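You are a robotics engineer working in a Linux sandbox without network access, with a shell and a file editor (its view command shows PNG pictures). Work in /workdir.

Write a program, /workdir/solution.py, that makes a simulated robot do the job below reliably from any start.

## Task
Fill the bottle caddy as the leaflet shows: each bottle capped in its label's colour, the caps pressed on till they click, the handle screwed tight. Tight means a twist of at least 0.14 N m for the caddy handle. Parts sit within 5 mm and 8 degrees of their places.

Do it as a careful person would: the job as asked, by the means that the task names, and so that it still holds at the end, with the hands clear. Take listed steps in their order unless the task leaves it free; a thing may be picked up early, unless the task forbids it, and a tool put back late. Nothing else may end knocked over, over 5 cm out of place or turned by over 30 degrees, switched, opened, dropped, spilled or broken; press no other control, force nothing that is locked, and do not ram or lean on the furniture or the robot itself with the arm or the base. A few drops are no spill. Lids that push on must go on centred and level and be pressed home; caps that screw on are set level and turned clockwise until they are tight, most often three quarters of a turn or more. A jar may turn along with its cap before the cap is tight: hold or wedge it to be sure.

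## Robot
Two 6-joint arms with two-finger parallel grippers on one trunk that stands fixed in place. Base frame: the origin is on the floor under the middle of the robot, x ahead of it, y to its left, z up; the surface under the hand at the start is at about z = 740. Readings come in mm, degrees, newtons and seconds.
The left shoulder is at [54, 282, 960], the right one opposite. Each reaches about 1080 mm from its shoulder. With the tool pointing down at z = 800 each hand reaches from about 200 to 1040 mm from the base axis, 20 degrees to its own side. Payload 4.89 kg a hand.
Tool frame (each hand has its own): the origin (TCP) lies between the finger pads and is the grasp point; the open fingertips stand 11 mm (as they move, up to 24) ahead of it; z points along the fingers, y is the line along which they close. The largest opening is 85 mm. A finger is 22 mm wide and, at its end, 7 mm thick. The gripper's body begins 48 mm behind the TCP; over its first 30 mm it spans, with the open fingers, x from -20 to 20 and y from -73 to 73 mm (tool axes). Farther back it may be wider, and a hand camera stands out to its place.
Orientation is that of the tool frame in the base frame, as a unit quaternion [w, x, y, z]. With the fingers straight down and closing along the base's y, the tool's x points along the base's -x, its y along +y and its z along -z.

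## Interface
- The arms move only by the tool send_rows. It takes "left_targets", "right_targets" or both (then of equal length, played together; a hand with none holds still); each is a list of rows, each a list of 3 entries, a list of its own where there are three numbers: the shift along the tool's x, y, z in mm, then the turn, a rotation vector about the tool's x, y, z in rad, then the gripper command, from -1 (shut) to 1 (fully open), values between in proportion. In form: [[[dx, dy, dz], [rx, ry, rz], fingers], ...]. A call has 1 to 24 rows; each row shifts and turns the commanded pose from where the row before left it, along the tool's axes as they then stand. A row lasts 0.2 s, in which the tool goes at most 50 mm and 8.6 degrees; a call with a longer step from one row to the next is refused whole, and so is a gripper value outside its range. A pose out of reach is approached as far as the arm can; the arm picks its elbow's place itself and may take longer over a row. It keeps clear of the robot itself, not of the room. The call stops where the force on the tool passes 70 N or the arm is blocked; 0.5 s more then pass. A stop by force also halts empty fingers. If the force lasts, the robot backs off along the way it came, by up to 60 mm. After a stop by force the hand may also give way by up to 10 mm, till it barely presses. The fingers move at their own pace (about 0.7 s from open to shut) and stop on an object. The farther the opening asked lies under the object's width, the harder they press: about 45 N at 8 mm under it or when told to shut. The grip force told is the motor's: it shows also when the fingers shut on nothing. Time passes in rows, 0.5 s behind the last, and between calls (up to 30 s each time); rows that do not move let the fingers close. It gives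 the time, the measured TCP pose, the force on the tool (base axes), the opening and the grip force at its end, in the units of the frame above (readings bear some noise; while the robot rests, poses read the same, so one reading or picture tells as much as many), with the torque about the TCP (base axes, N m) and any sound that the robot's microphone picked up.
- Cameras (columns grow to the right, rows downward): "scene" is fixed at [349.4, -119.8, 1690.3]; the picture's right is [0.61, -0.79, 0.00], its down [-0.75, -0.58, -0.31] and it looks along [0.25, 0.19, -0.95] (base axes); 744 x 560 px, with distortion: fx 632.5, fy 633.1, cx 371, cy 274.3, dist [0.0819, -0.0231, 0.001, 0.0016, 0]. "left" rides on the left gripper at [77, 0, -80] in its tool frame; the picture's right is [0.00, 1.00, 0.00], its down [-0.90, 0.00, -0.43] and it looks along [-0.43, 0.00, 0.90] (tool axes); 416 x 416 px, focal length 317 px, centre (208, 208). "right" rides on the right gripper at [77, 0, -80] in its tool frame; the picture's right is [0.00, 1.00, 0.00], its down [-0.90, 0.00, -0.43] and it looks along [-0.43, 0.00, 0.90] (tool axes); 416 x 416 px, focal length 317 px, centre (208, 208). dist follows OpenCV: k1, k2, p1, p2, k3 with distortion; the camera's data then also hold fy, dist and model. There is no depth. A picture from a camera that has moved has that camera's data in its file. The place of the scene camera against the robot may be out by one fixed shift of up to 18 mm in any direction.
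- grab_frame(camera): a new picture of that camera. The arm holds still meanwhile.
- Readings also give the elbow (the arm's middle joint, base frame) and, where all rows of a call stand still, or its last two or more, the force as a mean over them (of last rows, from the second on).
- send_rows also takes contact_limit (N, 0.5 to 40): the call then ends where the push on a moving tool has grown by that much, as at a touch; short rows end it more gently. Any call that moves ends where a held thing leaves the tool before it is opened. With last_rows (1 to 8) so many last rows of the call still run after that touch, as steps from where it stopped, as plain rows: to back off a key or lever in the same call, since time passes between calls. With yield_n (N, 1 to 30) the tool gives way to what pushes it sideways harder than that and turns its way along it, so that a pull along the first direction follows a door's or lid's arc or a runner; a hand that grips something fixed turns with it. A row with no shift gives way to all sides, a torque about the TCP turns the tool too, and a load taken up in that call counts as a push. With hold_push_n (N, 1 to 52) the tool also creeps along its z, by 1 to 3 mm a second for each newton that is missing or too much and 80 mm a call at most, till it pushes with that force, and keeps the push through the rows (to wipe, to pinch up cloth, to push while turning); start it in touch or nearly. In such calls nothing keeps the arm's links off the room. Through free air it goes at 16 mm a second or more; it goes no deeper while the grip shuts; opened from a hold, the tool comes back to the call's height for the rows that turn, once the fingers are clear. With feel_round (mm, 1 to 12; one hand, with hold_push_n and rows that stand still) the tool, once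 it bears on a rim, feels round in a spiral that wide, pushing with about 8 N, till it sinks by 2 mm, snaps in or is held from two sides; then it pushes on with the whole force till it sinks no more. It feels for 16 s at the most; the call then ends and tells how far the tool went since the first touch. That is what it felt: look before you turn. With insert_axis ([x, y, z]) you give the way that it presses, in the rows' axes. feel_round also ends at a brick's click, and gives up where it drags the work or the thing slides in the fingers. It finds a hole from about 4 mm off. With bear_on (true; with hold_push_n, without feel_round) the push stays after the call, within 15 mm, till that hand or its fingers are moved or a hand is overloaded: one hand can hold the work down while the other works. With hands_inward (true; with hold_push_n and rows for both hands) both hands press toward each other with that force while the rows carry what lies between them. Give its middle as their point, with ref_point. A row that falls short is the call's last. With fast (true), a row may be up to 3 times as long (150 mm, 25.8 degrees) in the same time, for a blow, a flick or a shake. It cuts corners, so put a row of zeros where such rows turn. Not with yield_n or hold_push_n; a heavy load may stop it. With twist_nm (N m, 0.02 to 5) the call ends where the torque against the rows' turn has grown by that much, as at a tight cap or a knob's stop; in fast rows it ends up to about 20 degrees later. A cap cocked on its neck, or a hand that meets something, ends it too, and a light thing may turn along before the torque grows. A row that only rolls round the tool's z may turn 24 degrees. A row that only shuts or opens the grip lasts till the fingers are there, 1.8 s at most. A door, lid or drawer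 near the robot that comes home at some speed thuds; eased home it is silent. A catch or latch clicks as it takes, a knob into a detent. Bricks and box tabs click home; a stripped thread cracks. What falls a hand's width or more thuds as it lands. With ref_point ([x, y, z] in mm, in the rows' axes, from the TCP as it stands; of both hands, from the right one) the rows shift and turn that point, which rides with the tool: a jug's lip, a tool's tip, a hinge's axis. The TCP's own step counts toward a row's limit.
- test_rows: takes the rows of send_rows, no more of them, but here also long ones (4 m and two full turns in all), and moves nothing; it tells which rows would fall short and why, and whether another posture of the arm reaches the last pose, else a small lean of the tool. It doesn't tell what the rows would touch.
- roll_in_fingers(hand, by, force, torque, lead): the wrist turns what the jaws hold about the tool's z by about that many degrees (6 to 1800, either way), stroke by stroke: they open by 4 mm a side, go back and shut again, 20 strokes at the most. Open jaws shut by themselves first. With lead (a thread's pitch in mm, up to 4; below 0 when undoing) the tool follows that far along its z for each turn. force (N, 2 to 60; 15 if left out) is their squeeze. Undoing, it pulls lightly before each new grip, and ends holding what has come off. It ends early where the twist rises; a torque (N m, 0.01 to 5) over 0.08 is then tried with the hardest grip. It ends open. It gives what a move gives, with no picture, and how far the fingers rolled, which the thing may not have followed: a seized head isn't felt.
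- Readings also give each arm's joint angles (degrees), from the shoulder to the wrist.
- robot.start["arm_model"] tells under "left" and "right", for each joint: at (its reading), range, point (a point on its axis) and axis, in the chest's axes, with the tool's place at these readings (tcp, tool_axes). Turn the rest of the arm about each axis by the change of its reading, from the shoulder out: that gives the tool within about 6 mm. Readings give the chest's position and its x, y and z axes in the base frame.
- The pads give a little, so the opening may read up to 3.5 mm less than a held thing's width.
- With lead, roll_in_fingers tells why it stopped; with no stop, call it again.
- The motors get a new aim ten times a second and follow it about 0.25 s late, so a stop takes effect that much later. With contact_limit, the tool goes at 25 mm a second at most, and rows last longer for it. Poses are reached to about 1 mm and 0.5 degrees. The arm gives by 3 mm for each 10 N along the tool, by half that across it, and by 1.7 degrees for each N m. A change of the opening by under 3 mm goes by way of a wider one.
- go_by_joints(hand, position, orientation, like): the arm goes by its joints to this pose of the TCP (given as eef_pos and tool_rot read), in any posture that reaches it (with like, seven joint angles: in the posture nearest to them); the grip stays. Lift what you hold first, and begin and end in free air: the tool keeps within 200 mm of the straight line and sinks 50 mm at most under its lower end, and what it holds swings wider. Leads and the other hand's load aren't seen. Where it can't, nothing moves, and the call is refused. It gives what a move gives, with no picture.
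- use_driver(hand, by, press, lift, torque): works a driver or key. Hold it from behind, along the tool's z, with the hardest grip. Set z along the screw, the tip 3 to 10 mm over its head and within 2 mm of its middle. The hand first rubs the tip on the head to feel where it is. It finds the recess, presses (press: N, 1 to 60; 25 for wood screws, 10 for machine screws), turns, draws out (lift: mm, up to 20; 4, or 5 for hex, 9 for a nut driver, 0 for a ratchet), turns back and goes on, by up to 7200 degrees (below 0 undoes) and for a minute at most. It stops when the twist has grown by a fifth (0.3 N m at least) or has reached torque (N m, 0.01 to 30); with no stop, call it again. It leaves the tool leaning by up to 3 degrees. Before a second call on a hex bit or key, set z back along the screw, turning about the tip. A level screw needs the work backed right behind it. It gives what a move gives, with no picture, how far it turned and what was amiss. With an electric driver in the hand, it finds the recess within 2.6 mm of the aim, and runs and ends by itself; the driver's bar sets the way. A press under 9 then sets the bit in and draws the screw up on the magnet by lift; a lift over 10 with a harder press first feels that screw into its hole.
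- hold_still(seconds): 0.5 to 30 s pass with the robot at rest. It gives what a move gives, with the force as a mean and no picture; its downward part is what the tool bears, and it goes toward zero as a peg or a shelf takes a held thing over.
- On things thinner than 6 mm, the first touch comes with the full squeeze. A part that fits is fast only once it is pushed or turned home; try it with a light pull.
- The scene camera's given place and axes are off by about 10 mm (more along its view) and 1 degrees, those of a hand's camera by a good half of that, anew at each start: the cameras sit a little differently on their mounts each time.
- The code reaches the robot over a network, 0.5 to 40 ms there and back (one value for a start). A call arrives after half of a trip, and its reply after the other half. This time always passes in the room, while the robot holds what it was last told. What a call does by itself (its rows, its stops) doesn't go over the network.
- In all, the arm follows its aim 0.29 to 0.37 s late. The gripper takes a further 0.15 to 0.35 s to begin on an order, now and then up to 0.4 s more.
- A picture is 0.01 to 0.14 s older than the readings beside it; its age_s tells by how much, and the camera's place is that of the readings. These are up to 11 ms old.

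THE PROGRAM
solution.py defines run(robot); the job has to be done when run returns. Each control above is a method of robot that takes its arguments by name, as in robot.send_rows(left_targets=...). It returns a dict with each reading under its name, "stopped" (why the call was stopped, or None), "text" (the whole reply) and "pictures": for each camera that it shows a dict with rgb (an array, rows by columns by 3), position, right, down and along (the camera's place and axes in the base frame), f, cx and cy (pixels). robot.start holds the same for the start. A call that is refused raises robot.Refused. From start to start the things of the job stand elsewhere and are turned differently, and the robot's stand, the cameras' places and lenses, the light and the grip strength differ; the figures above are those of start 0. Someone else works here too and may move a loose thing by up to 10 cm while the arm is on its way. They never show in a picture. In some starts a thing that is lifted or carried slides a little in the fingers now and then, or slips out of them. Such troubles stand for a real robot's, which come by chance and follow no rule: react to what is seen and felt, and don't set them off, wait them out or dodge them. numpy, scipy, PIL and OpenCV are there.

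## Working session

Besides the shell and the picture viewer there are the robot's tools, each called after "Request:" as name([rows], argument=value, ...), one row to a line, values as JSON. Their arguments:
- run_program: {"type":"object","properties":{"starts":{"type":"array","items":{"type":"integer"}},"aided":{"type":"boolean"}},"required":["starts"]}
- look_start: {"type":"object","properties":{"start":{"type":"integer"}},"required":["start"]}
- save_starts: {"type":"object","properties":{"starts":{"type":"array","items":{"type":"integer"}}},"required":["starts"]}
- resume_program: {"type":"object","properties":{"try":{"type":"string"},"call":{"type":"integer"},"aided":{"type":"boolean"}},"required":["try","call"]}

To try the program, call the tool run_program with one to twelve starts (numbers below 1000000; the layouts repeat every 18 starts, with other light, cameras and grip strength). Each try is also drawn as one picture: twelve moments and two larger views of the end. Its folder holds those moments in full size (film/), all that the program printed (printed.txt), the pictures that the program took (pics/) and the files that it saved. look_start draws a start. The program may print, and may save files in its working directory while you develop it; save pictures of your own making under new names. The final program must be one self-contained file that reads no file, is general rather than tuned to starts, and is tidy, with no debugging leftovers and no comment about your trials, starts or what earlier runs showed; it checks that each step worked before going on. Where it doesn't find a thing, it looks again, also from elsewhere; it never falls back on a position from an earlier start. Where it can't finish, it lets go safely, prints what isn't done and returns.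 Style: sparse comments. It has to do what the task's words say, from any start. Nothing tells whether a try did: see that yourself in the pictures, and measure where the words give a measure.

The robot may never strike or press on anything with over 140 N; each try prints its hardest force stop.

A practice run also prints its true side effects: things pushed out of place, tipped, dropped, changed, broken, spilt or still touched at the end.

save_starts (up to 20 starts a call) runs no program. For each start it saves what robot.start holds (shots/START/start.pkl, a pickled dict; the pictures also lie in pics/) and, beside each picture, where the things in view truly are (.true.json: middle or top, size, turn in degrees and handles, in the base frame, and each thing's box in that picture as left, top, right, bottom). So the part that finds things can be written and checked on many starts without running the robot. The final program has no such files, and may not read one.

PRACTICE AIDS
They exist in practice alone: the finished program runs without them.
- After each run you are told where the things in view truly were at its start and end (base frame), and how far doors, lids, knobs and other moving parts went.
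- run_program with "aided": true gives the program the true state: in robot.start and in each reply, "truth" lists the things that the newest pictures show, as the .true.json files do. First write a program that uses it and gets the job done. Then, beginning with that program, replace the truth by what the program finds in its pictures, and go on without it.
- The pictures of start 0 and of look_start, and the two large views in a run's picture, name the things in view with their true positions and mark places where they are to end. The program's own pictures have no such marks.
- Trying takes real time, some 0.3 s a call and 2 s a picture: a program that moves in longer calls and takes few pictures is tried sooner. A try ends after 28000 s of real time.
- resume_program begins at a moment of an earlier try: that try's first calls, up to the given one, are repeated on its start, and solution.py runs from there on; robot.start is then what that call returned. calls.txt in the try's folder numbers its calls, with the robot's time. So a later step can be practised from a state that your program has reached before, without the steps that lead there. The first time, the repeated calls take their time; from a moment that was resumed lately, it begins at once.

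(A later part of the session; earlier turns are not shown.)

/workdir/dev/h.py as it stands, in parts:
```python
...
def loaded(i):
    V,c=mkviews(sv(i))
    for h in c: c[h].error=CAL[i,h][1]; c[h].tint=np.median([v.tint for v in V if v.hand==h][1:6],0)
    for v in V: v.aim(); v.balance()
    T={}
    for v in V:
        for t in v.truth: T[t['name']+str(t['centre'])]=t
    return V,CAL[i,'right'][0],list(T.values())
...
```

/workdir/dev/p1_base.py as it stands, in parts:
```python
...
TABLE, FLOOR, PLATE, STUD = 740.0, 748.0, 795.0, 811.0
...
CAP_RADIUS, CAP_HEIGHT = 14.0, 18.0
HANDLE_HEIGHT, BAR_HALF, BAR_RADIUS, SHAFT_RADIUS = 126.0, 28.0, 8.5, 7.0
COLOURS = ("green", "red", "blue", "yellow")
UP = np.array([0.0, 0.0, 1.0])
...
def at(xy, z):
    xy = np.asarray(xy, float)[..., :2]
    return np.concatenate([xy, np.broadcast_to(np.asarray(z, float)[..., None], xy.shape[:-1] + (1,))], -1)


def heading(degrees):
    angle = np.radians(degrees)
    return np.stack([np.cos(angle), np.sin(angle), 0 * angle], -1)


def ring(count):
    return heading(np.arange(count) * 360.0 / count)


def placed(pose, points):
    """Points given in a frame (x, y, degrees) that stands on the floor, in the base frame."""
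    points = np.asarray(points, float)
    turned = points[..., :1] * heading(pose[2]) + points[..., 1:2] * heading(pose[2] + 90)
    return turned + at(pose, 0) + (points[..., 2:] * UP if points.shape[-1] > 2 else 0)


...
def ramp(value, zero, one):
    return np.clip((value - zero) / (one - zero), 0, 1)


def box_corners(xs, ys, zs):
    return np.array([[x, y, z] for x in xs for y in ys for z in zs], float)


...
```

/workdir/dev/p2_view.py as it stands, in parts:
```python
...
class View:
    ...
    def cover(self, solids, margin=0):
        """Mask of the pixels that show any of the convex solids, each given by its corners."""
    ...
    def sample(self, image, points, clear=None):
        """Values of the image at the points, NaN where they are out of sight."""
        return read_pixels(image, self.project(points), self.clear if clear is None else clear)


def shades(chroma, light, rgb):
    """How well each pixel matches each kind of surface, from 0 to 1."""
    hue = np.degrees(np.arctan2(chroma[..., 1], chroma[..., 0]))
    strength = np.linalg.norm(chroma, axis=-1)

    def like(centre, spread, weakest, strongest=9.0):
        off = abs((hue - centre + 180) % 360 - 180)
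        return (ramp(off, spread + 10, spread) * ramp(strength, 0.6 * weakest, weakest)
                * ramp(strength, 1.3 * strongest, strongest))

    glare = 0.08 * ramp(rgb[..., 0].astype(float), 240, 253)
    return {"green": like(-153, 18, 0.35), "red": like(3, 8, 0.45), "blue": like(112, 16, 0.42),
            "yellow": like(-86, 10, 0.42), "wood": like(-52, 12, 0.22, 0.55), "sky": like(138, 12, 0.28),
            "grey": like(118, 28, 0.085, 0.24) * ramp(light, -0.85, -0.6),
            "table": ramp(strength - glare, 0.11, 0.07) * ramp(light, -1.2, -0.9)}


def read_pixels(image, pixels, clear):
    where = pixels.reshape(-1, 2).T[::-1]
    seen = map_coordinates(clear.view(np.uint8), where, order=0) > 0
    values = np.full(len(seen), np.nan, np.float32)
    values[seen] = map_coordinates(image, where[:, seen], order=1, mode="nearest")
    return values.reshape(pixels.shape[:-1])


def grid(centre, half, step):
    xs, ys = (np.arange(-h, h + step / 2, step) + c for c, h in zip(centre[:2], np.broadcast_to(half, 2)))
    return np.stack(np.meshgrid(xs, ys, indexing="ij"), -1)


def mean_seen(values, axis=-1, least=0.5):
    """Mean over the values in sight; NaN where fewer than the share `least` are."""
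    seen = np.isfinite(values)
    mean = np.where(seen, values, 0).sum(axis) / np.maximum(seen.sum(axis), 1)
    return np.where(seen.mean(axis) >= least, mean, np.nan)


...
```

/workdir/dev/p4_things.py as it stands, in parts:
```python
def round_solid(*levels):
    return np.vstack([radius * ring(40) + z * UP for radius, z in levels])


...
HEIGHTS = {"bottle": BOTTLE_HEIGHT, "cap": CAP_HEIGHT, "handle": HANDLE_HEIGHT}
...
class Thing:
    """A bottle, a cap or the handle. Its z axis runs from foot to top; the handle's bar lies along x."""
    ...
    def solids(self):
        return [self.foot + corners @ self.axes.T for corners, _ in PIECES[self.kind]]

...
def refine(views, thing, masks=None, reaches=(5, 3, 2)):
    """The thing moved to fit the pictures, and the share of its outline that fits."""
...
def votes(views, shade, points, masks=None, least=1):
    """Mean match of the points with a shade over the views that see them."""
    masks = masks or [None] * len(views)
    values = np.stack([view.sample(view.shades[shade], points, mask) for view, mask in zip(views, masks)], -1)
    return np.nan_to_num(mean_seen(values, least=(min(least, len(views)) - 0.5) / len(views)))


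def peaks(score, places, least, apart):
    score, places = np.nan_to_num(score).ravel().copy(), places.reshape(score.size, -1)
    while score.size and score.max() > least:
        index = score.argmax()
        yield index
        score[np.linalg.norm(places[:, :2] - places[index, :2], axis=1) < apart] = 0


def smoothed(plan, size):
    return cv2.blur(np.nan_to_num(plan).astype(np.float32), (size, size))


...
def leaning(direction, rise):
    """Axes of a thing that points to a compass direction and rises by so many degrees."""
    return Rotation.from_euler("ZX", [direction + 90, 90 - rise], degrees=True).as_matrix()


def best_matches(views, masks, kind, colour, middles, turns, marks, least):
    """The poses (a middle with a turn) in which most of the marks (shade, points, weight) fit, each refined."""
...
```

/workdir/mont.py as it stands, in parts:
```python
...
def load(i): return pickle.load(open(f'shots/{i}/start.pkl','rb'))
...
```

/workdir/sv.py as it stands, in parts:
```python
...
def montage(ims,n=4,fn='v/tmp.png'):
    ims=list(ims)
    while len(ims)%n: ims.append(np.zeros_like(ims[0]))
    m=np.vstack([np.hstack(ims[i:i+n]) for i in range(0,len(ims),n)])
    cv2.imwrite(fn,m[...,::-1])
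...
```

```bash
cd /workdir; cat dev/p3_caddy.py dev/p4_things.py
```

```text
def spot_caddy(view):
    """Rough pose of the empty caddy from the pattern of its dark holes, and how clear that is."""
    cells = grid(view.on_level(view.centre, PLATE), 300, 3)
    plan = view.sample(view.light, at(cells, PLATE))

    def shifted(image, offsets):
        padded = np.pad(image, 50, constant_values=np.nan)
        return np.stack([padded[50 + i:50 + i + len(image), 50 + j:50 + j + len(image)]
                         for i, j in np.round(offsets[:, :2] / 3).astype(int)], -1)

    rim = shifted(plan, 29 * ring(16))
    hollow = mean_seen(shifted(plan, 16 * ring(16)))
    evenness = mean_seen(abs(rim - mean_seen(rim)[..., None]))
    holes = np.clip(mean_seen(rim) - hollow - evenness, -0.1, 0.15)
    best = (0.0, None)
    for angle in range(-90, 90, 3):
        score = np.nan_to_num(shifted(holes, placed((0, 0, angle), HOLES))).mean(-1)
        index = np.unravel_index(score.argmax(), score.shape)
        if score[index] > best[0]:
            best = (score[index], np.array([*cells[index], angle]))
    return best[1], best[0] / 0.15


def plate_outline(pose):
    """Points on the rims and borders of the caddy's plate, and the ways that lead onto the plate."""
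    round_ = ring(32)[:, :2]
    points = [hole + HOLE_RADIUS * round_ for hole in HOLES]
    inward = [round_] * len(HOLES)
    along = np.linspace(-0.95, 0.95, 32)[:, None]
    for out in np.array([[1, 0], [-1, 0], [0, 1], [0, -1]]):
        points.append((out + along * out[::-1]) * CADDY_HALF)
        inward.append(np.tile(-out, (32, 1)))
    return at(placed(pose, np.vstack(points)), PLATE), placed((0, 0, pose[2]), np.vstack(inward))


def plate_edges(view, pose, reach, clear):
    points, inward = plate_outline(pose)
    pixels = view.project(points)
    normals = unit(view.project(points + 0.1 * inward) - pixels)
    tangents = unit(view.project(points + 0.1 * np.cross(inward, UP)) - pixels)
    normals = unit(normals - tangents * (normals * tangents).sum(1, keepdims=True))
    steps = np.arange(-reach - 1, reach + 1.01, 0.5)
    light = read_pixels(view.light, pixels[:, None] + steps[:, None] * normals[:, None], clear)
    offset, rise = summit(np.nan_to_num(light[:, 2:] - light[:, :-2]), steps[1:-1])
    return pixels + offset[:, None] * normals, normals, (rise > 0.008) & np.isfinite(light).all(1)


def fit_caddy(views, pose, reaches, masks=None, calibrate=False):
    """Fits the caddy's pose to its edges, and with `calibrate` also the camera's place on the hand."""
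    camera = views[0].camera
    state = np.concatenate([pose, camera.error]) if calibrate else np.array(pose, float)
    masks = masks or [view.clear for view in views]

    def misses(state, found):
        points = plate_outline(state[:3])[0]
        result = []
        for view, (edges, normals, seen) in zip(views, found):
            view.aim(state[3:] if calibrate else None)
            result.append(((view.project(points) - edges) * normals).sum(1)[seen])
        prior = state[3:] / np.array([8, 8, 8, 0.02, 0.02, 0.02]) if calibrate else (state - pose) / 50
        return np.concatenate(result + [prior])

    for reach in reaches:
        found = [plate_edges(view, state[:3], reach, mask) for view, mask in zip(views, masks)]
        scale = [1, 1, 0.5, 1, 1, 1, 0.004, 0.004, 0.004][:len(state)]
        state = least_squares(misses, state, args=(found,), loss="cauchy", f_scale=reach / 6, x_scale=scale).x
        close = abs(misses(state, found)) < 0.8
    if calibrate:
        camera.error = state[3:]
    points = plate_outline(state[:3])[0]
    in_sight = sum(np.isfinite(view.sample(view.light, points, mask)).sum() for view, mask in zip(views, masks))
    return state[:3], close.sum() / max(in_sight, 40)


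def round_solid(*levels):
    return np.vstack([radius * ring(40) + z * UP for radius, z in levels])


def bar_solid():
    corners = np.vstack([4.5 * np.array([y, z]) + 4 * ring(16)[:, :2] for y in (-1, 1) for z in (-1, 1)])
    return np.vstack([np.insert(corners * size, 0, x, 1) for size, reach in ((1, BAR_HALF - 2), (0.75, BAR_HALF))
                      for x in (-reach, reach)]) + (HANDLE_HEIGHT - BAR_RADIUS) * UP


# Convex pieces of each kind of thing from its foot up, with the shade they show ("paint": the thing's colour).
PIECES = {
    "bottle": [(round_solid((BOTTLE_RADIUS - 0.5, 0), (BOTTLE_RADIUS - 0.5, 49)), None),
               (round_solid((BOTTLE_RADIUS, 49.4), (BOTTLE_RADIUS, 80)), "paint"),
               (round_solid((BOTTLE_RADIUS, 80), (BOTTLE_RADIUS - 0.5, 85), (NECK_RADIUS, 101)), None),
               (round_solid((13.6, 103.5), (13.6, 104.5)), "grey"),
               (round_solid((NECK_RADIUS, 105), (NECK_RADIUS, 119.7), (9, 121.2)), "grey")],
    "cap": [(round_solid((CAP_RADIUS, 0), (CAP_RADIUS, CAP_HEIGHT)), "paint")],
    "handle": [(round_solid((8.75, 0), (8.75, 16)), "grey"),
               (round_solid((SHAFT_RADIUS, 16), (SHAFT_RADIUS, HANDLE_HEIGHT - 2 * BAR_RADIUS)), "wood"),
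               (bar_solid(), "wood")],
}
HEIGHTS = {"bottle": BOTTLE_HEIGHT, "cap": CAP_HEIGHT, "handle": HANDLE_HEIGHT}


@dataclass(eq=False)
class Thing:
    """A bottle, a cap or the handle. Its z axis runs from foot to top; the handle's bar lies along x."""
    kind: str
    colour: str
    foot: np.ndarray
    axes: np.ndarray = field(default_factory=lambda: np.eye(3))

    def __str__(self):
        return f"{self.colour} {self.kind}".strip()

    @property
    def upright(self):
        return self.axes[2, 2] > 0.97

    def point(self, height):
        return self.foot + height * self.axes[:, 2]

    def solids(self):
        return [self.foot + corners @ self.axes.T for corners, _ in PIECES[self.kind]]

    def pieces(self):
        names = [self.colour if shade == "paint" else shade for _, shade in PIECES[self.kind]]
        return list(zip(self.solids(), names))

    def moved(self, shift, turn=(0, 0, 0), about=0.0):
        """A copy, shifted and turned (rotation vector, degrees) about the point at height `about` on its axis."""
        axes = Rotation.from_rotvec(np.radians(turn)).as_matrix() @ self.axes
        return Thing(self.kind, self.colour, self.point(about) + shift - about * axes[:, 2], axes)


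def silhouette(view, corners):
    """Evenly spaced places on a convex solid's outline, as weights of its corners, and the inward normals."""
    pixels = view.project(corners)
    first = cv2.convexHull(pixels.astype(np.float32), returnPoints=False)[:, 0]
    second = np.roll(first, -1)
    sides = pixels[second] - pixels[first]
    lengths = np.linalg.norm(sides, axis=1)
    marks = np.linspace(0, lengths.sum(), int(np.clip(lengths.sum() / 2.5, 12, 120)), endpoint=False)
    side = np.searchsorted(np.cumsum(lengths), marks, "right")
    share = (marks - np.cumsum(lengths)[side] + lengths[side]) / lengths[side]
    weights = np.zeros((len(marks), len(corners)))
    weights[np.arange(len(marks)), first[side]] = 1 - share
    weights[np.arange(len(marks)), second[side]] = share
    normals = unit(sides[side] @ [[0, 1], [-1, 0]])
    return weights, normals * np.sign(((pixels.mean(0) - weights @ pixels) * normals).sum())


def trace(view, pieces, reach, clear):
    """For each piece, where its outline is seen in the picture."""
    found = []
    for index, (corners, shade) in enumerate(pieces):
        if shade is None:
            continue
        hiding = [solid for k, (solid, other) in enumerate(pieces) if k > index or (k < index and other == shade)]
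        weights, normals = silhouette(view, corners)
        pixels = weights @ view.project(corners)
        open_ = np.isfinite(read_pixels(view.light, pixels - normals, clear & ~view.cover(hiding)))
        weights, normals, pixels = weights[open_], normals[open_], pixels[open_]
        steps = np.arange(-reach - 3, reach + 3.01, 0.5)
        line = pixels[:, None] + steps[:, None] * normals[:, None]
        match = read_pixels(view.shades[shade], line, clear)
        colour = np.stack([read_pixels(view.smooth[..., k], line, clear) for k in range(3)], -1)
        gate = np.nan_to_num(match[:, 10:] - match[:, :-10])
        change = np.nan_to_num(np.linalg.norm(colour[:, 6:-4] - colour[:, 4:-6], axis=-1))
        strength = change * ramp(gate, 0.1, 0.5)
        offset, peak = summit(strength, steps[5:-5])
        found.append((index, weights, normals, pixels + offset[:, None] * normals, peak > 1.0))
    return found


def fit_outline(views, build, spread, reaches, masks=None):
    """Fits the pieces that `build` makes of a state to the pictures. Gives the state and the share that fits."""
    spread = np.asarray(spread, float)
    state = np.zeros(len(spread))
    masks = masks or [view.clear for view in views]

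    def misses(state, traced):
        pieces = build(state)
        result = [((weights @ view.project(pieces[index][0]) - edges) * normals).sum(1)[seen]
                  for view, found in zip(views, traced) for index, weights, normals, edges, seen in found]
        return np.concatenate(result + [state / spread])

    for reach in reaches:
        traced = [trace(view, build(state), reach, mask) for view, mask in zip(views, masks)]
        state = least_squares(misses, state, args=(traced,), loss="cauchy", f_scale=max(reach / 4, 0.5)).x
    expected = sum(len(seen) for found in traced for *_, seen in found)
    return state, (abs(misses(state, traced)[:-len(state)]) < 1.2).sum() / max(expected, 20)


def refine(views, thing, masks=None, reaches=(5, 3, 2)):
    """The thing moved to fit the pictures, and the share of its outline that fits."""
    middle = HEIGHTS[thing.kind] / 2
    pairs = [(view, view.clear if masks is None else masks[k]) for k, view in enumerate(views)]
    pairs = [(view, mask) for view, mask in pairs if any(view.sees(thing.point(z), mask) for z in (middle, 2 * middle))]
    if not pairs:
        return thing, 0.0
    views, masks = zip(*sorted(pairs, key=lambda pair: np.linalg.norm(pair[0].origin - thing.foot))[:8])
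    loose = thing.kind == "handle" and len(views) > 2
    tipping = loose and not thing.upright
    freedom = np.array([8, 8, 4 * loose, 8 * tipping, 8 * tipping, 10 * (thing.kind == "handle" or not thing.upright)])

    def shifted(state):
        change = np.zeros(6)
        change[freedom > 0] = state
        return thing.moved(change[:3], change[3:], middle)

    state, share = fit_outline(views, lambda state: shifted(state).pieces(), freedom[freedom > 0], reaches, masks)
    return shifted(state), share


def votes(views, shade, points, masks=None, least=1):
    """Mean match of the points with a shade over the views that see them."""
    masks = masks or [None] * len(views)
    values = np.stack([view.sample(view.shades[shade], points, mask) for view, mask in zip(views, masks)], -1)
    return np.nan_to_num(mean_seen(values, least=(min(least, len(views)) - 0.5) / len(views)))


def peaks(score, places, least, apart):
    score, places = np.nan_to_num(score).ravel().copy(), places.reshape(score.size, -1)
    while score.size and score.max() > least:
        index = score.argmax()
        yield index
        score[np.linalg.norm(places[:, :2] - places[index, :2], axis=1) < apart] = 0


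def smoothed(plan, size):
    return cv2.blur(np.nan_to_num(plan).astype(np.float32), (size, size))


def label_votes(views, feet):
    """How much of each colour is seen where the label of a bottle on each foot would face the cameras."""
    result = {colour: [] for colour in COLOURS}
    for view in views:
        way = view.origin - feet - 65 * UP
        sideways = np.where(np.linalg.norm(way[:, :2], axis=1) > 0.15 * way[:, 2], 1, np.nan)
        facing = np.degrees(np.arctan2(way[:, 1], way[:, 0]))[:, None] + [-45, 0, 45]
        points = np.concatenate([feet[:, None] + BOTTLE_RADIUS * heading(facing) + z * UP for z in (55, 65, 75)], 1)
        for colour in COLOURS:
            result[colour].append(mean_seen(view.sample(view.shades[colour], points)) * sideways)
    return np.stack([np.nan_to_num(mean_seen(np.array(result[colour]), 0, 1e-3)) for colour in COLOURS], -1)


def find_bottles(views, cells, level=TABLE):
    plan = votes(views, "grey", at(cells, level + BOTTLE_HEIGHT))
    necks = 1.3 * smoothed(plan, 4) - smoothed(plan, 16)
    feet, necks = at(cells[necks > 0.3], level), necks[necks > 0.3]
    labels = label_votes(views, feet)
    found = []
    for index in peaks(necks * labels.max(1), feet, 0.08, 25):
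        found.append(refine(views, Thing("bottle", COLOURS[labels[index].argmax()], feet[index])))
    return found


def find_caps(views, cells, masks, level=TABLE):
    around = smoothed(votes(views, "table", at(cells, level), masks), 24)
    found = []
    for colour in COLOURS:
        plan = votes(views, colour, at(cells, level + CAP_HEIGHT), masks)
        for index in peaks((1.5 * smoothed(plan, 6) - smoothed(plan, 16)) * (around > 0.15), cells, 0.6, 22):
            found.append(refine(views, Thing("cap", colour, at(cells.reshape(-1, 2)[index], level)), masks))
    return found


def leaning(direction, rise):
    """Axes of a thing that points to a compass direction and rises by so many degrees."""
    return Rotation.from_euler("ZX", [direction + 90, 90 - rise], degrees=True).as_matrix()


def best_matches(views, masks, kind, colour, middles, turns, marks, least):
    """The poses (a middle with a turn) in which most of the marks (shade, points, weight) fit, each refined."""
    if not len(middles):
        return []
    feet = middles[:, None] - HEIGHTS[kind] / 2 * turns[:, :, 2]
    score = sum(weight * votes(views, shade, feet[:, :, None] + np.array(points) @ turns.transpose(0, 2, 1), masks).mean(-1)
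                for shade, points, weight in marks)
    return [refine(views, Thing(kind, colour, feet[k, score[k].argmax()], turns[score[k].argmax()]), masks)
            for k in peaks(score.max(1), middles, least, 25)]


def find_handle(views, cells, masks):
    shaft = [[0, 0, z] for z in range(25, 110, 12)]
    bar = [[x, 0, HANDLE_HEIGHT - BAR_RADIUS] for x in (-23, -15, 15, 23)]
    beside = [[x, 0, z] for x in (-17, 17) for z in (30, 55, 80)]
    marks = [("wood", shaft, 0.55), ("wood", bar, 0.45), ("wood", beside, -0.3)]
    standing = Rotation.from_euler("z", np.arange(0, 180, 10)[:, None], degrees=True).as_matrix()
    stances = [(level + HANDLE_HEIGHT / 2, standing) for level in (TABLE, TABLE + 15)]
    for rise in (0, 8, 16, 24):
        stances.append((TABLE + BAR_RADIUS + HANDLE_HEIGHT / 2 * np.sin(np.radians(rise)),
                        np.array([leaning(direction, rise) for direction in range(0, 360, 6)])))
    found = []
    for height, turns in stances:
        plan = votes(views, "wood", at(cells, height), masks)
        thin = smoothed(plan, 3) - 0.6 * smoothed(plan, 13)
        middles = at(cells.reshape(-1, 2)[list(peaks(thin, cells, 0.5, 5))], height)
        found += best_matches(views, masks, "handle", "", middles, turns, marks, 0.65)
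    return found
```

```bash
cd /workdir; cat dev/p5_room.py dev/h.py dev/t7.py; cat solution.py; cat sv.py
```

```text
# The leaflet's stand, in a frame under the middle of its front edge, with x leading away from the robot.
SLAB_TOP, SLAB_HALF, BOARD_FOOT, BOARD_SLOPE = 822.0, 215.0, np.array([7.0, 0.0, 826.0]), unit(np.array([165.0, 0.0, 256.0]))
STAND_PIECES = [(box_corners((10, 195), (-206, 206), (TABLE, 810)), None),
                (box_corners((0, 200), (-SLAB_HALF, SLAB_HALF), (810, SLAB_TOP)), "sky"),
                (np.array([[x, y, z] for x, z in ((5, 826), (172, 1084), (190, 826)) for y in (-211, 211)]), None)]


def find_stand(views, caddy):
    """Pose of the leaflet's stand, from the blue edge of its slab."""
    cells = grid(caddy + [170, 0, 0], (110, 500), 3)
    plan = votes(views, "sky", at(cells, SLAB_TOP - 6)).astype(np.float32)
    edge = np.linspace(-1, 1, 30)[:, None] * [0, SLAB_HALF - 5]
    ends = [[x, side * (SLAB_HALF + y)] for side in (-1, 1) for x in (0, 3) for y in (6, 12)]
    best = (0.0, None)
    for angle in np.arange(-10, 10.1, 1):
        kernel = np.zeros((41, 161), np.float32)
        for points, weight in ((edge, 1.0), (edge - [12, 0], -0.5), (ends, -0.3)):
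            rows, columns = (np.round(placed((0, 0, angle), points)[:, :2] / 3).astype(int) + [20, 80]).T
            np.add.at(kernel, (rows, columns), weight / len(points))
        score = cv2.filter2D(plan, -1, kernel, borderType=cv2.BORDER_CONSTANT)
        if score.max() > best[0]:
            best = (score.max(), np.array([*cells.reshape(-1, 2)[score.argmax()], angle]))
    if best[0] < 0.3:
        return None
    pose = best[1]

    def build(state):
        return [(placed(pose + state, corners), shade) for corners, shade in STAND_PIECES]

    return pose + fit_outline(views, build, (8, 8, 2), (6, 3, 2))[0]


def read_leaflet(views, stand):
    """The colour for each hole, from the leaflet's picture of the caddy from above; None if it is not clear."""
    centres = 0.46 * HOLES + [61.7, -134.5]
    spots = centres[:, None, None] + grid((0, 0), 8, 2).reshape(-1, 1, 2) + 3 * ring(6)[:, :2]
    points = placed(stand, BOARD_FOOT + spots[..., :1] * BOARD_SLOPE + spots[..., 1:] * [0, 1, 0])
    match = np.stack([votes(views, colour, points).mean(-1) for colour in COLOURS], -1)
    match = match[:, match.max(2).sum(0).argmax()]
    return [COLOURS[k] for k in match.argmax(1)] if match.max(1).min() > 0.4 else None
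import sys,pickle,glob,os
sys.path.insert(0,'/workdir')
src=''.join(open(f).read() for f in sorted(glob.glob('/workdir/dev/p[0-9]_*.py')))
exec(compile(src,'all','exec'))
from sv import sv,montage
np.set_printoptions(precision=2,suppress=True,linewidth=200)
def Q(q): return Rotation.from_quat([q[1],q[2],q[3],q[0]]).as_matrix()
def mkviews(S,cams=None):
    cams={} if cams is None else cams; V=[]
    for s in S:
        h=s['cam']; r=s['read']
        if h=='scene': continue
        if h not in cams: cams[h]=Camera(s,np.array(r[h+'_eef_pos']),Q(r[h+'_tool_rot']))
        v=View(s,cams[h],r[h+'_eef_pos'],r[h+'_width']); v.tag=s['tag']; v.hand=h; v.truth=s.get('truth'); V.append(v)
    return V,cams
def show(v,pts=None,mask=None,k=1):
    im=v.rgb.copy()
    if mask is not None:
        e=cv2.morphologyEx(mask.astype(np.uint8),cv2.MORPH_GRADIENT,np.ones((2,2),np.uint8))>0; im[e]=(255,0,255)
    if k>1: im=cv2.resize(im,None,fx=k,fy=k,interpolation=cv2.INTER_CUBIC)
    if pts is not None:
        for p in (v.project(np.asarray(pts,float).reshape(-1,3))+.5)*k-.5:
            if np.all(abs(p)<5000): cv2.circle(im,tuple(np.round(p*16).astype(int)),16,(0,255,255),-1,cv2.LINE_AA,4)
    return np.ascontiguousarray(im[::-1,::-1])
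CAL=pickle.load(open('/workdir/dev/cal.pkl','rb')) if os.path.exists('/workdir/dev/cal.pkl') else {}
def loaded(i):
    V,c=mkviews(sv(i))
    for h in c: c[h].error=CAL[i,h][1]; c[h].tint=np.median([v.tint for v in V if v.hand==h][1:6],0)
    for v in V: v.aim(); v.balance()
    T={}
    for v in V:
        for t in v.truth: T[t['name']+str(t['centre'])]=t
    return V,CAL[i,'right'][0],list(T.values())
LAB={'small vinegar bottle':'green','small soy sauce bottle':'red','small fish sauce bottle':'blue','small cooking oil bottle':'yellow'}
def scatter(D,fn,ax=(0,1),lim=((-2,2),(-2.2,2)),S=1100):
    im=np.full((S,S,3),255,np.uint8)
    f=lambda x,y:(int((x-lim[0][0])/(lim[0][1]-lim[0][0])*S),int(S-(y-lim[1][0])/(lim[1][1]-lim[1][0])*S))
    st=.5 if lim[0][1]-lim[0][0]>2 else .1
    for g in np.arange(-3,3,st):
        cv2.line(im,f(g,-9),f(g,9),(220,)*3 if abs(g)>1e-6 else (0,0,0)); cv2.line(im,f(-9,g),f(9,g),(220,)*3 if abs(g)>1e-6 else (0,0,0))
    for k,(n,(d,col)) in enumerate(D.items()):
        for p in np.array(d):
            if np.isfinite(p).all(): cv2.circle(im,f(p[ax[0]],p[ax[1]]),1,col,-1)
        cv2.putText(im,n,(10,20+20*k),0,.6,col,2)
    cv2.imwrite(fn,im[...,::-1])
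def old(r,ks=None):
    S=[s for s in pickle.load(open(f'/workdir/runs/{r}_start0/shots.pkl','rb'))]
    S=[S[k] for k in ks] if ks else S
    V0,c=mkviews(sv(0))
    for h in c: c[h].error=CAL[0,h][1]; c[h].tint=np.median([v.tint for v in V0 if v.hand==h][1:6],0)
    return mkviews(S,c)[0]
def overlay(v,pieces,centre,half=70,k=4,reach=2,clear=None):
    im=cv2.resize(v.rgb,None,fx=k,fy=k,interpolation=cv2.INTER_CUBIC)
    im=np.clip(im*(190/np.percentile(v.rgb,80)),0,255).astype(np.uint8)
    P=lambda p:tuple(np.round(((p+.5)*k-.5)*16).astype(int))
    for index,w,n,e,seen in trace(v,pieces,reach,v.clear if clear is None else clear):
        for p,q,s in zip(w@v.project(pieces[index][0]),e,seen):
            cv2.circle(im,P(p),14,(0,255,255) if s else (255,0,255),-1,cv2.LINE_AA,4)
            if s: cv2.line(im,P(p),P(q),(255,0,0),1,cv2.LINE_AA,4)
    c=(v.project(centre)*k).astype(int); im=cv2.copyMakeBorder(im,*[half*k*2]*4,cv2.BORDER_CONSTANT)
    c=np.clip(c,-half*k,(416+half)*k)+half*k*2
    return np.ascontiguousarray(im[c[1]-half*k:c[1]+half*k,c[0]-half*k:c[0]+half*k][::-1,::-1])
from h import *
import time
out={}
for i in map(int,sys.argv[1:]):
    V,cad,T=loaded(i)
    cells=grid(cad-[60,0,0],(380,500),3)
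    t=[time.time()]; st=find_stand(V,cad); lf=read_leaflet(V,st); t.append(time.time())
    B=find_bottles(V,cells); t.append(time.time())
    good=[b for b,q in B if q>.33]
    masks=[v.clear&~v.cover([s for b in good for s in b.solids()]+[placed(cad,box_corners((-76,76),(-134,134),(740,795)))],2) for v in V]
    H=find_handle(V,cells,None); t.append(time.time())
    C=find_caps(V,cells,masks); t.append(time.time())
    print(i,np.diff(t).round(0),'stand',st,within(st,at(cad,0))[:2].round(),''.join(c[0] for c in lf or '?'))
    for L,kind in((B,'b'),(C,'c')):
        o=[]
        for b,q in L:
            tt=[t for t in T if (t['name']=='bottle cap' if kind=='c' else LAB.get(t['name'])==b.colour)]
            d=min((b.foot[:2]-t['centre'][:2] for t in tt),key=np.linalg.norm)
            if q>.2: o.append(f"{b.colour[0]}{q*100:.0f}"+((f"({np.linalg.norm(d):.1f})" if np.linalg.norm(d)>1.5 else '') if np.linalg.norm(d)<10 else f"[{b.foot[0]-cad[0]:.0f},{b.foot[1]-cad[1]:.0f}]"))
        print('  ',kind,' '.join(o),'|',len(L))
    for h_,q in sorted(H,key=lambda x:-x[1])[:2]: print('   h',round(q,2),h_.foot.round(1),h_.axes[:,2],len(H))
    pickle.dump((st,[(b.kind,b.colour,b.foot,b.axes,q) for b,q in B+C+H]),open(f'/workdir/dev/det{i}.pkl','wb'))
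import numpy as np, pickle, time
from scipy.spatial.transform import Rotation as Rot

def quat(q): return Rot.from_quat([q[1],q[2],q[3],q[0]])
DOWN=quat([0,0,1,0])
def G(w): return w/42.5-1
def yawed(a, tilt=0, roll=0): return Rot.from_euler('z',a,degrees=True)*DOWN*Rot.from_euler('y',tilt,degrees=True)*Rot.from_euler('x',roll,degrees=True)
SKIP=('pictures','truth','text','arm_model')
class P:
    def __init__(s,robot):
        s.robot=robot; s.r=robot.start; s.shots=[]; s.log=[]
        s.g={h:(1 if s.r[h+'_width']>80 else -1 if s.r[h+'_gripper_force']>20 else G(s.r[h+'_width'])) for h in('left','right')}
    def pos(s,h): return np.array(s.r[h+'_eef_pos'])
    def rot(s,h): return quat(s.r[h+'_tool_rot'])
    def show(s,h,r,tag=''):
        s.r=r
        extra={k:v for k,v in r.items() if k not in SKIP and not k.startswith(('left','right','chest','clock','stopped'))}
        print(tag,h,r['clock'],r[h+'_eef_pos'],(s.rot(h)*DOWN.inv()).as_euler('zyx',degrees=True).round(1),'F',r[h+'_force'],r.get(h+'_mean force',''),'T',r[h+'_wrist_torque'],'w',r[h+'_width'],r[h+'_gripper_force'],r['stopped'] or '',extra or '')
    def move(s,h,p,R=None,g=None,step=45,pad=0,tag='',**kw):
        p0,R0=s.pos(h),s.rot(h)
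        if R is None: R=R0
        if g is None: g=s.g[h]
        s.g[h]=g
        p=np.array(p,float); rv=(R0.inv()*R).as_rotvec()
        n=int(max(1,np.ceil(np.linalg.norm(p-p0)/step),np.ceil(np.degrees(np.linalg.norm(rv))/8)))
        rows=[]
        for i in range(n):
            Ri=R0*Rot.from_rotvec(rv*i/n)
            rows.append([list(Ri.inv().apply((p-p0)/n)),list(rv/n),g])
        rows+=[[[0,0,0],[0,0,0],g]]*pad
        while rows:
            r=s.robot.send_rows(**{h+'_targets':rows[:24]},**kw); rows=rows[24:]
            if r['stopped']: break
        s.show(h,r,tag)
        return r
    def fine(s,h,p,R=None,tol=.5):
        s.move(h,p,R)
        for i in range(3):
            if np.linalg.norm((s.pos(h)-p)[:2])<tol: break
            s.move(h,p,R,tag='  fix')
    def by(s,h,d,**kw): return s.move(h,s.pos(h)+d,**kw)
    def grip(s,h,g): return s.move(h,s.pos(h),g=g,tag='grip')
    def grab(s,c,tag=''):
        r=s.robot.grab_frame(camera=c)
        d=dict(r['pictures'][c]); d['cam']=c; d['tag']=tag; d['read']={k:v for k,v in s.r.items() if k not in SKIP}; d['truth']=r.get('truth')
        s.shots.append(d); return d
    def save(s): pickle.dump(s.shots,open('shots.pkl','wb'))
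def run(robot):
    p=P(robot); p.show=lambda h,r,tag='': setattr(p,'r',r)
    c=[t for t in robot.start['truth'] if t['name']=='bottle caddy'][0]['centre']; c=np.array([c[0],c[1],0])
    for h,sg in(('left',1),('right',-1)): p.move(h,[420,sg*400,1130],yawed(0))
    for h,sg in(('right',-1),('left',1)):
        p.move(h,[450,sg*220,1130],yawed(0)); p.grab(h,'over')
        p.move(h,[560,sg*10,1130],yawed(0)); p.grab(h,'over')
        for dx,dy,z,yaw,tilt,roll in[(-70,-30,960,0,-22,0),(0,0,950,-60,0,0),(20,40,990,0,15,0),(0,0,950,60,0,0)]:
            p.move(h,c+[dx,dy*sg,z],yawed(yaw*sg,tilt,roll)); p.grab(h,'cal')
        for dx,dy,z,yaw in[(50,120,1100,20),(90,270,1100,0),(-80,260,1080,0),(-240,230,1080,0),(-240,50,1080,0)]:
            p.move(h,c+[dx,dy*sg,z],yawed(yaw*sg)); p.grab(h,'survey')
        p.move(h,[400,sg*420,1130],yawed(0))
    p.save()
import pickle,cv2,numpy as np,sys
def sv(i):
    return pickle.load(open(f"runs/{'011' if i<9 else '012'}_start{i}/shots.pkl",'rb'))
def truth(i):
    T={}
    for s in sv(i):
        for t in s['truth'] or []:
            T.setdefault(t['name']+str([round(x/15) for x in t.get('centre',t.get('top'))[:2]]),t)
    return T
def montage(ims,n=4,fn='v/tmp.png'):
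    ims=list(ims)
    while len(ims)%n: ims.append(np.zeros_like(ims[0]))
    m=np.vstack([np.hstack(ims[i:i+n]) for i in range(0,len(ims),n)])
    cv2.imwrite(fn,m[...,::-1])
if __name__=='__main__':
    i=int(sys.argv[1]); S=sv(i)
    ims=[s['rgb'][::-1,::-1] for s in S if s['tag']!='cal']
    montage(ims,5)
    for k,t in truth(i).items(): print(t)
```

View /workdir/start0/pics/000_scene.png

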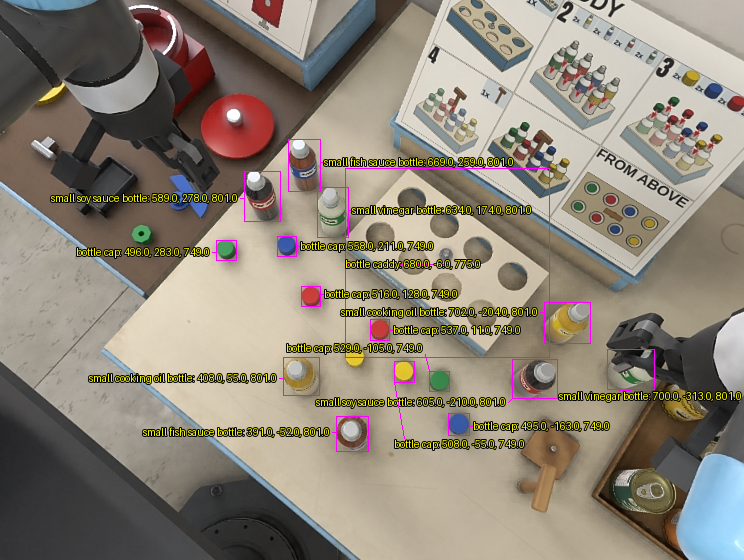

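```bash
cd /workdir; python3 - <<'E'
import pickle,numpy as np
s=pickle.load(open('shots/0/start.pkl','rb'))
print(s.keys())
import pprint
pprint.pprint(s['arm_model'],width=200,compact=True)
print(s['text'])
E
cd dev; python3 - <<'E'
import pickle,numpy as np
np.set_printoptions(precision=0,suppress=True,linewidth=200)
CAL=pickle.load(open('cal.pkl','rb'))
for i in range(18):
    st,D=pickle.load(open(f'det{i}.pkl','rb'))
    print(i,'cad',CAL[i,'right'][0],'st',st)
    print('   ',' '.join(f"{k[0]}{c[:1]}({f[0]:.0f},{f[1]:.0f})" for k,c,f,a,q in D if (k=='bottle' and q>.28) or (k=='cap' and q>.6)))
    H=sorted([d for d in D if d[0]=='handle'],key=lambda d:-d[4])[0]; print('    h',H[2],np.round(H[3][:,2]*100),np.round(H[3][:,0]*100))
E
```

```text
dict_keys(['stopped', 'text', 'clock', 'left_eef_pos', 'left_tool_rot', 'left_force', 'left_wrist_torque', 'left_width', 'left_gripper_force', 'left_joint angles', 'left_elbow', 'right_eef_pos', 'right_tool_rot', 'right_force', 'right_wrist_torque', 'right_width', 'right_gripper_force', 'right_joint angles', 'right_elbow', 'chest position', 'chest axes', 'pictures', 'arm_model'])
{'left': {'at': [2.33, -6.31, 0.0, 107.4, 101.09, 90.0, 2.33],
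          'axis': [[0.0, 0.0, -1.0], [0.0406, 0.9992, 0.0], [0.0, 0.0, 0.0], [0.0406, 0.9992, 0.0], [-0.0406, -0.9992, 0.0], [0.9992, -0.0406, 0.0], [0.0001, 0.0, 1.0]],
          'point': [[60.0, 420.0, 0.0], [54.4, 282.1, 0.0], [54.4, 282.1, 0.0], [13.0, 414.9, 422.4], [397.4, 399.3, 347.0], [392.2, 272.4, 347.0], [492.2, 268.3, 247.0]],
          'range': [[-170.0, 170.0], [-95.0, 112.0], [0.0, 0.0], [2.0, 164.0], [-66.0, 273.0], [-170.0, 170.0], [-175.0, 175.0]],
          'slides': [False, False, False, False, False, False, False],
          'tcp': [492.1, 268.3, 105.0],
          'tool_axes': [[-1.0, 0.0, 0.0001], [0.0, 1.0, 0.0], [-0.0001, 0.0, -1.0]]},
 'right': {'at': [0.78, 4.82, 0.0, 90.91, 95.72, 90.0, 0.78],
           'axis': [[0.0, 0.0, 1.0], [-0.0136, 0.9999, 0.0], [0.0, 0.0, 0.0], [-0.0136, 0.9999, 0.0], [0.0136, -0.9999, 0.0], [-0.9999, -0.0136, 0.0], [0.0, 0.0, -1.0]],
           'point': [[60.0, -420.0, 0.0], [58.1, -282.0, 0.0], [58.1, -282.0, 0.0], [95.6, -412.5, 423.5], [485.6, -407.2, 384.4], [483.9, -280.2, 384.4], [583.9, -278.9, 284.4]],
           'range': [[-170.0, 170.0], [-95.0, 112.0], [0.0, 0.0], [2.0, 164.0], [-66.0, 273.0], [-170.0, 170.0], [-175.0, 175.0]],
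           'slides': [False, False, False, False, False, False, False],
           'tcp': [583.9, -278.9, 142.3],
           'tool_axes': [[-1.0, 0.0, 0.0], [0.0, 1.0, 0.0], [0.0, 0.0, -1.0]]}}
clock: 0.0
left_eef_pos: [492.0, 268.4, 1064.9]
left_tool_rot: [0.0, 0.0, 1.0, 0.0]
left_force: [-0.1, -0.1, 1.6]
left_wrist_torque: [0.01, 0.02, 0.0]
left_width: 85.3
left_gripper_force: 0.1
left_joint angles: [2.3, -6.3, 0.0, 107.4, 101.1, 90.0, 2.3]
left_elbow: [13.8, 417.4, 1381.6]
right_eef_pos: [583.9, -278.8, 1102.5]
right_tool_rot: [0.0, 0.0, 1.0, 0.0]
right_force: [-0.4, -0.1, 0.4]
right_wrist_torque: [-0.01, -0.03, -0.01]
right_width: 85.3
right_gripper_force: 0.0
right_joint angles: [0.8, 4.8, 0.0, 90.9, 95.7, 90.0, 0.8]
right_elbow: [99.3, -413.7, 1382.6]
chest position: [-0.1, -0.2, 959.7]
chest axes: [[1.0, 0.0, 0.0], [0.0, 1.0, 0.0], [0.0, 0.0, 1.0]]
0 cad [680.  -5.  -3.] st [799. -34.   0.]
    by(702,-203) by(409,55) br(964,501) bb(668,259) br(588,278) br(605,-209) bb(390,-52) bg(633,174) bg(700,-311) cg(495,283) cg(529,-106) cr(538,11) cr(515,128) cb(495,-163) cb(558,211) cy(481,16) cy(508,-56)
    h [ 481. -283.  737.] [  0.   0. 100.] [96. 29.  0.]
1 cad [746. -23.   0.] st [899. -23.   0.]
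    by(517,-15) by(578,-157) bg(746,193) br(857,-225) bb(720,-236) br(645,230) bb(472,151) bg(563,-339) cg(584,-42) cg(811,286) cr(632,-27) cr(875,46) cb(813,165) cb(750,-302) cy(566,65) cy(882,133)
    h [ 690. -291.  739.] [  0.   0. 100.] [100.   6.   0.]
2 cad [614. 131.   1.] st [750. 115.   0.]
    by(463,-47) by(695,365) br(667,-89) bg(808,-134) bg(486,34) br(469,313) bb(351,-100) bb(499,412) cg(484,209) cg(602,316) cr(728,94) cr(609,-74) cb(384,-22) cb(766,422) cy(463,133) cy(387,106)
    h [ 592. -142.  739.] [  0.   0. 100.] [-37.  93.   0.]
3 cad [623.  75.  -1.] st [749.  67.   0.]
    br(645,345) bg(782,-241) by(452,-59) bb(650,265) by(576,298) br(699,-109) bg(568,395) bb(354,-56) cg(398,-189) cg(469,315) cr(401,220) cr(315,73) cb(496,140) cb(687,-197) cy(391,150) cy(427,96)
    h [392.   8. 740.] [  0.   0. 100.] [99. 16.  0.]
4 cad [737.  10.   3.] st [849.  16.  -0.]
    by(857,-288) by(480,173) br(784,255) br(755,-204) bb(672,-199) bb(637,187) bg(591,105) br(593,-481) bg(381,-134) cg(417,132) cg(535,-93) cg(485,454) cr(591,-29) cr(855,338) cb(493,104) cb(539,29) cy(501,319) cy(478,-1)
    h [ 677. -261.  739.] [  0.   0. 100.] [100.  -4.   0.]
5 cad [706. -73.  11.] st [850. -85.  -0.]
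    by(704,184) bb(734,-273) by(780,-353) br(1002,429) br(549,-243) br(524,37) bg(800,228) bg(677,-343) bb(570,200) cg(567,137) cg(802,142) cr(503,198) cr(545,-109) cb(628,148) cb(883,-357) cy(488,-192) cy(497,-303)
    h [510. -44. 739.] [  0.   0. 100.] [87. 49.  0.]
6 cad [741.  86.  -8.] st [849.  65.  -0.]
    by(494,362) bg(881,384) by(858,-200) br(574,109) bb(700,350) br(806,-102) bb(712,-117) bg(675,-202) cg(428,127) cg(604,205) cg(484,504) cr(471,262) cr(570,-79) cb(531,-27) cb(538,230) cy(562,38) cy(634,308)
    h [ 524. -189.  736.] [  0.   0. 100.] [-98.  22.   0.]
7 cad [609. -34.   0.] st [749. -25.  -0.]
    by(425,281) by(528,-216) br(816,-312) br(568,219) bb(661,163) bb(471,-80) bg(692,-249) bg(344,95) cg(461,101) cg(705,257) cr(377,-13) cr(437,-12) cb(508,136) cb(633,-217) cy(430,167) cy(724,-29)
    h [ 429. -306.  740.] [  0.   0. 100.] [54. 84.  0.]
8 cad [726.  16.   2.] st [899.  25.  -0.]
    by(738,280) br(633,-485) bb(813,-165) by(815,-242) bg(742,-254) bb(597,309) bg(518,-2) br(647,-164) br(452,77) cg(579,7) cg(804,190) cr(578,-65) cr(550,88) cb(532,146) cb(934,-290) cy(634,233) cy(689,211)
    h [ 588. -158.  739.] [  0.   0. 100.] [25. 97.  0.]
9 cad [619. 109.  -1.] st [749.  64.  -0.]
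    by(792,367) by(641,-90) br(519,366) br(685,-159) br(834,573) bb(447,-8) bg(465,130) bg(382,-132) bb(359,339) cg(671,295) cg(594,326) cr(462,212) cr(856,-200) cb(378,-200) cb(466,49) cy(341,119) cy(535,283)
    h [ 483. -223.  752.] [-41. -91.  -6.] [ 91. -41.   5.]
10 cad [624.  70.  -3.] st [749.  66.  -0.]
    by(754,-229) by(707,293) br(641,296) bb(514,360) bg(493,228) br(681,-129) bg(593,-193) bb(491,-18) cg(469,90) cg(698,373) cr(367,20) cr(529,-109) cb(341,238) cb(388,95) cy(418,273) cy(475,157)
    h [ 391. -151.  736.] [  0.   0. 100.] [-36.  93.   0.]
11 cad [639. -21.  -6.] st [749. -24.  -0.]
    by(738,-313) by(497,122) br(349,64) br(630,-220) bg(511,287) bb(394,-172) bg(465,-172) bb(346,267) cg(415,126) cg(736,167) cr(295,-197) cr(639,171) cb(349,-52) cb(680,257) cy(484,9) cy(416,-53)
    h [500. -70. 739.] [  0.   0. 100.] [-33.  94.   0.]
12 cad [710. 120.   0.] st [849. 115.   0.]
    by(445,307) by(833,-157) br(803,332) bb(878,409) br(698,-88) bg(771,-60) bg(611,354) bb(428,-79) cg(505,425) cg(833,102) cr(523,-60) cr(542,236) cb(536,-136) cb(548,150) cy(470,108) cy(567,5)
    h [ 624. -136.  754.] [  0.   0. 100.] [  3. 100.   0.]
13 cad [713. -20.   2.] st [849. -35.  -0.]
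    by(818,-289) by(842,244) br(698,-285) br(709,183) br(1003,477) bg(805,156) bb(513,19) bb(444,-223) bg(629,-210) cg(412,-64) cg(531,113) cr(607,181) cr(582,-119) cb(621,250) cb(839,-151) cy(482,-136) cy(561,237)
    h [ 534. -114.  739.] [  0.   0. 100.] [-20.  98.   0.]
14 cad [780.  23.   4.] st [899.  25.  -0.]
    by(838,348) by(852,-209) br(954,-290) br(580,100) br(634,-478) bb(632,172) bb(617,24) bg(544,-144) bg(488,116) cg(477,297) cg(594,-52) cr(523,-49) cr(656,-126) cb(707,243) cb(827,206) cy(601,255) cy(655,290)
    h [ 559. -239.  738.] [  0.   0. 100.] [98. 19.  0.]
15 cad [646. -28.   0.] st [749. -24.  -0.]
    bg(739,-287) by(409,-260) bb(570,-222) bg(731,246) by(445,-127) br(336,-117) br(408,191) bb(477,133) cg(566,151) cg(515,216) cr(317,69) cr(649,-318) cb(404,103) cb(500,-63) cy(462,36) cy(682,183)
    h [ 504. -278.  753.] [  0.   0. 100.] [-37.  93.   0.]
16 cad [660.  20.  -0.] st [799.  27.   0.]
    by(626,315) by(823,-255) br(721,-200) bb(648,-205) br(499,47) bg(412,-123) bg(620,215) bb(392,41) cg(476,-138) cg(720,308) cr(625,-276) cr(487,285) cb(547,264) cb(781,96) cy(439,-38) cy(545,-76)
    h [ 572. -219.  748.] [ 48. -86.  21.] [84. 51. 19.]
17 cad [598. -78.   2.] st [749. -85.  -0.]
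    by(505,130) by(588,-278) br(634,226) br(686,-331) bb(671,-256) bb(712,134) bg(331,25) bg(376,-354) cg(425,-268) cg(410,-40) cr(477,-148) cr(477,73) cb(502,215) cb(736,-228) cy(333,-50) cy(633,121)
    h [ 404. -117.  738.] [  0.   0. 100.] [62. 78.  0.]
```

```bash
cd /workdir/dev; python3 - <<'E'
import re
s=open('p2_view.py').read()
old=s[s.index('    glare = 0.08'):s.index('def read_pixels')]
new='''    glare = 0.08 * ramp(rgb[..., 0].astype(float), 240, 253)
    warmth, cast = chroma @ heading(-58)[:2], chroma @ heading(32)[:2]
    return {"green": like(-153, 18, 0.35), "red": like(3, 8, 0.45), "blue": like(112, 16, 0.42),
            "yellow": like(-86, 10, 0.42), "wood": like(-52, 12, 0.22, 0.55), "sky": like(138, 12, 0.28),
            "grey": like(118, 28, 0.085, 0.24) * ramp(light, -0.85, -0.6),
            "table": ramp(np.hypot(warmth - 0.02, 2 * cast) - glare, 0.13, 0.09) * ramp(light, -1.2, -0.9)}


'''
s=s.replace(old,new); open('p2_view.py','w').write(s)
s=open('p1_base.py').read()
s=s.replace("HANDLE_HEIGHT, BAR_HALF, BAR_RADIUS, SHAFT_RADIUS = 126.0, 28.0, 8.5, 7.0","HANDLE_HEIGHT, BAR_HALF, BAR_RADIUS, SHAFT_RADIUS = 125.6, 27.8, 8.6, 7.0")
open('p1_base.py','w').write(s)
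s=open('p4_things.py').read()
s=s.replace('''    "handle": [(round_solid((8.75, 0), (8.75, 16)), "grey"),
               (round_solid((SHAFT_RADIUS, 16), (SHAFT_RADIUS, HANDLE_HEIGHT - 2 * BAR_RADIUS)), "wood"),''','''    "handle": [(round_solid((8.75, 0), (8.75, 15.6)), None),
               (round_solid((8.5, 15.6), (SHAFT_RADIUS, 35)), "wood"),
               (round_solid((SHAFT_RADIUS, 35), (SHAFT_RADIUS, HANDLE_HEIGHT - 2 * BAR_RADIUS)), "wood"),''')
s=s.replace("np.vstack([4.5 * np.array([y, z]) + 4 * ring(16)[:, :2] for y in (-1, 1) for z in (-1, 1)])","np.vstack([[y, z] + 4.1 * ring(16)[:, :2] for y in (-4.3, 4.3) for z in (-4.8, 4.5)])")
old=s[s.index('def best_matches'):]
new='''def best_matches(views, masks, sample, middles, turns, marks):
    """For each middle, the turn of the sample thing in which most of the marks (shade, points, weight) fit."""
    feet = middles[:, None] - HEIGHTS[sample.kind] / 2 * turns[:, :, 2]
    score = sum(weight * votes(views, shade, feet[:, :, None] + np.array(points) @ turns.swapaxes(1, 2), masks).mean(-1)
                for shade, points, weight in marks)
    return [(score[k].max(), Thing(sample.kind, sample.colour, feet[k, score[k].argmax()], turns[score[k].argmax()]))
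            for k in peaks(score.max(1), middles, 0.6, 25)]


def find_handle(views, cells, masks):
    shaft = [[0, 0, z] for z in range(25, 110, 12)]
    bar = [[x, 0, HANDLE_HEIGHT - BAR_RADIUS] for x in (-23, -15, 15, 23)]
    beside = [[x, 0, z] for x in (-17, 17) for z in (30, 55, 80)]
    marks = [("wood", shaft, 0.55), ("wood", bar, 0.45), ("wood", beside, -0.3)]
    standing = Rotation.from_euler("z", np.arange(0, 180, 10)[:, None], degrees=True).as_matrix()
    stances = [(level + HANDLE_HEIGHT / 2, standing) for level in (TABLE, TABLE + 15)]
    for rise in (0, 8, 16, 24):
        stances.append((TABLE + BAR_RADIUS + HANDLE_HEIGHT / 2 * np.sin(np.radians(rise)),
                        np.array([leaning(direction, rise) for direction in range(0, 360, 6)])))
    found = []
    for height, turns in stances:
        plan = votes(views, "wood", at(cells, height), masks)
        thin = smoothed(plan, 3) - 0.6 * smoothed(plan, 13)
        middles = at(cells.reshape(-1, 2)[list(peaks(thin, cells, 0.5, 5))], height)
        if len(middles):
            found += best_matches(views, masks, Thing("handle", "", UP), middles, turns, marks)
    return [refine(views, thing, masks) for _, thing in sorted(found, key=lambda match: -match[0])[:5]]
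'''
s=s.replace(old,new); open('p4_things.py','w').write(s)
E
cat > t10.py <<'E'
from h import *
import time
ims=[]
for i in map(int,sys.argv[1:]):
    V,cad,T=loaded(i)
    st,D=pickle.load(open(f'det{i}.pkl','rb'))
    cells=grid(cad-[60,0,0],(380,500),3)
    th=[Thing(k,c,f,a) for k,c,f,a,q in D if ((k=='bottle' and q>.28) or (k=='cap' and q>.6)) and abs(f[1]-st[1])<345 and f[0]-st[0]<115]
    H=sorted([d for d in D if d[0]=='handle'],key=lambda d:-d[4])[0]; th.append(Thing(*H[:4]))
    masks=[v.clear&~v.cover([s for b in th for s in b.solids()]+[placed(cad,box_corners((-76,76),(-134,134),(740,795)))]+[placed(st,c) for c,_ in STAND_PIECES],3) for v in V]
    a=mean_seen(np.stack([v.sample(v.shades['table'],at(cells,746),m) for v,m in zip(V,masks)],-1),least=1e-3)
    b=mean_seen(np.stack([v.sample(np.maximum(v.shades['table'],v.shades['wood']),at(cells,790),m) for v,m in zip(V,masks)],-1),least=1e-3)
    im=np.repeat((np.nan_to_num(a)*255).astype(np.uint8)[...,None],3,2)
    im[(a<.3)&(b<.3)]=(200,0,0)
    im[np.isnan(a)]=(0,0,160)
    for t in th:
        p=(t.foot[:2]-cells[0,0])/3; cv2.circle(im,(int(p[1]),int(p[0])),{'cap':5,'bottle':7,'handle':3}[t.kind],(0,200,0),1)
    ims.append(np.ascontiguousarray(im[::-1,::-1]))
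montage(ims,4,'../v/tmp.png')
E
OMP_NUM_THREADS=1 python3 t10.py 0 1 2 4 5 8 9 12 13 14 15 16
```

```text
Traceback (most recent call last):
  File "/workdir/dev/t10.py", line 5, in <module>
    V,cad,T=loaded(i)
            ~~~~~~^^^
  File "/workdir/dev/h.py", line 27, in loaded
    V,c=mkviews(sv(i))
                ~~^^^
  File "/workdir/sv.py", line 3, in sv
    return pickle.load(open(f"runs/{'011' if i<9 else '012'}_start{i}/shots.pkl",'rb'))
                       ~~~~^^^^^^^^^^^^^^^^^^^^^^^^^^^^^^^^^^^^^^^^^^^^^^^^^^^^^^^^^^^
FileNotFoundError: [Errno 2] No such file or directory: 'runs/011_start0/shots.pkl'
```

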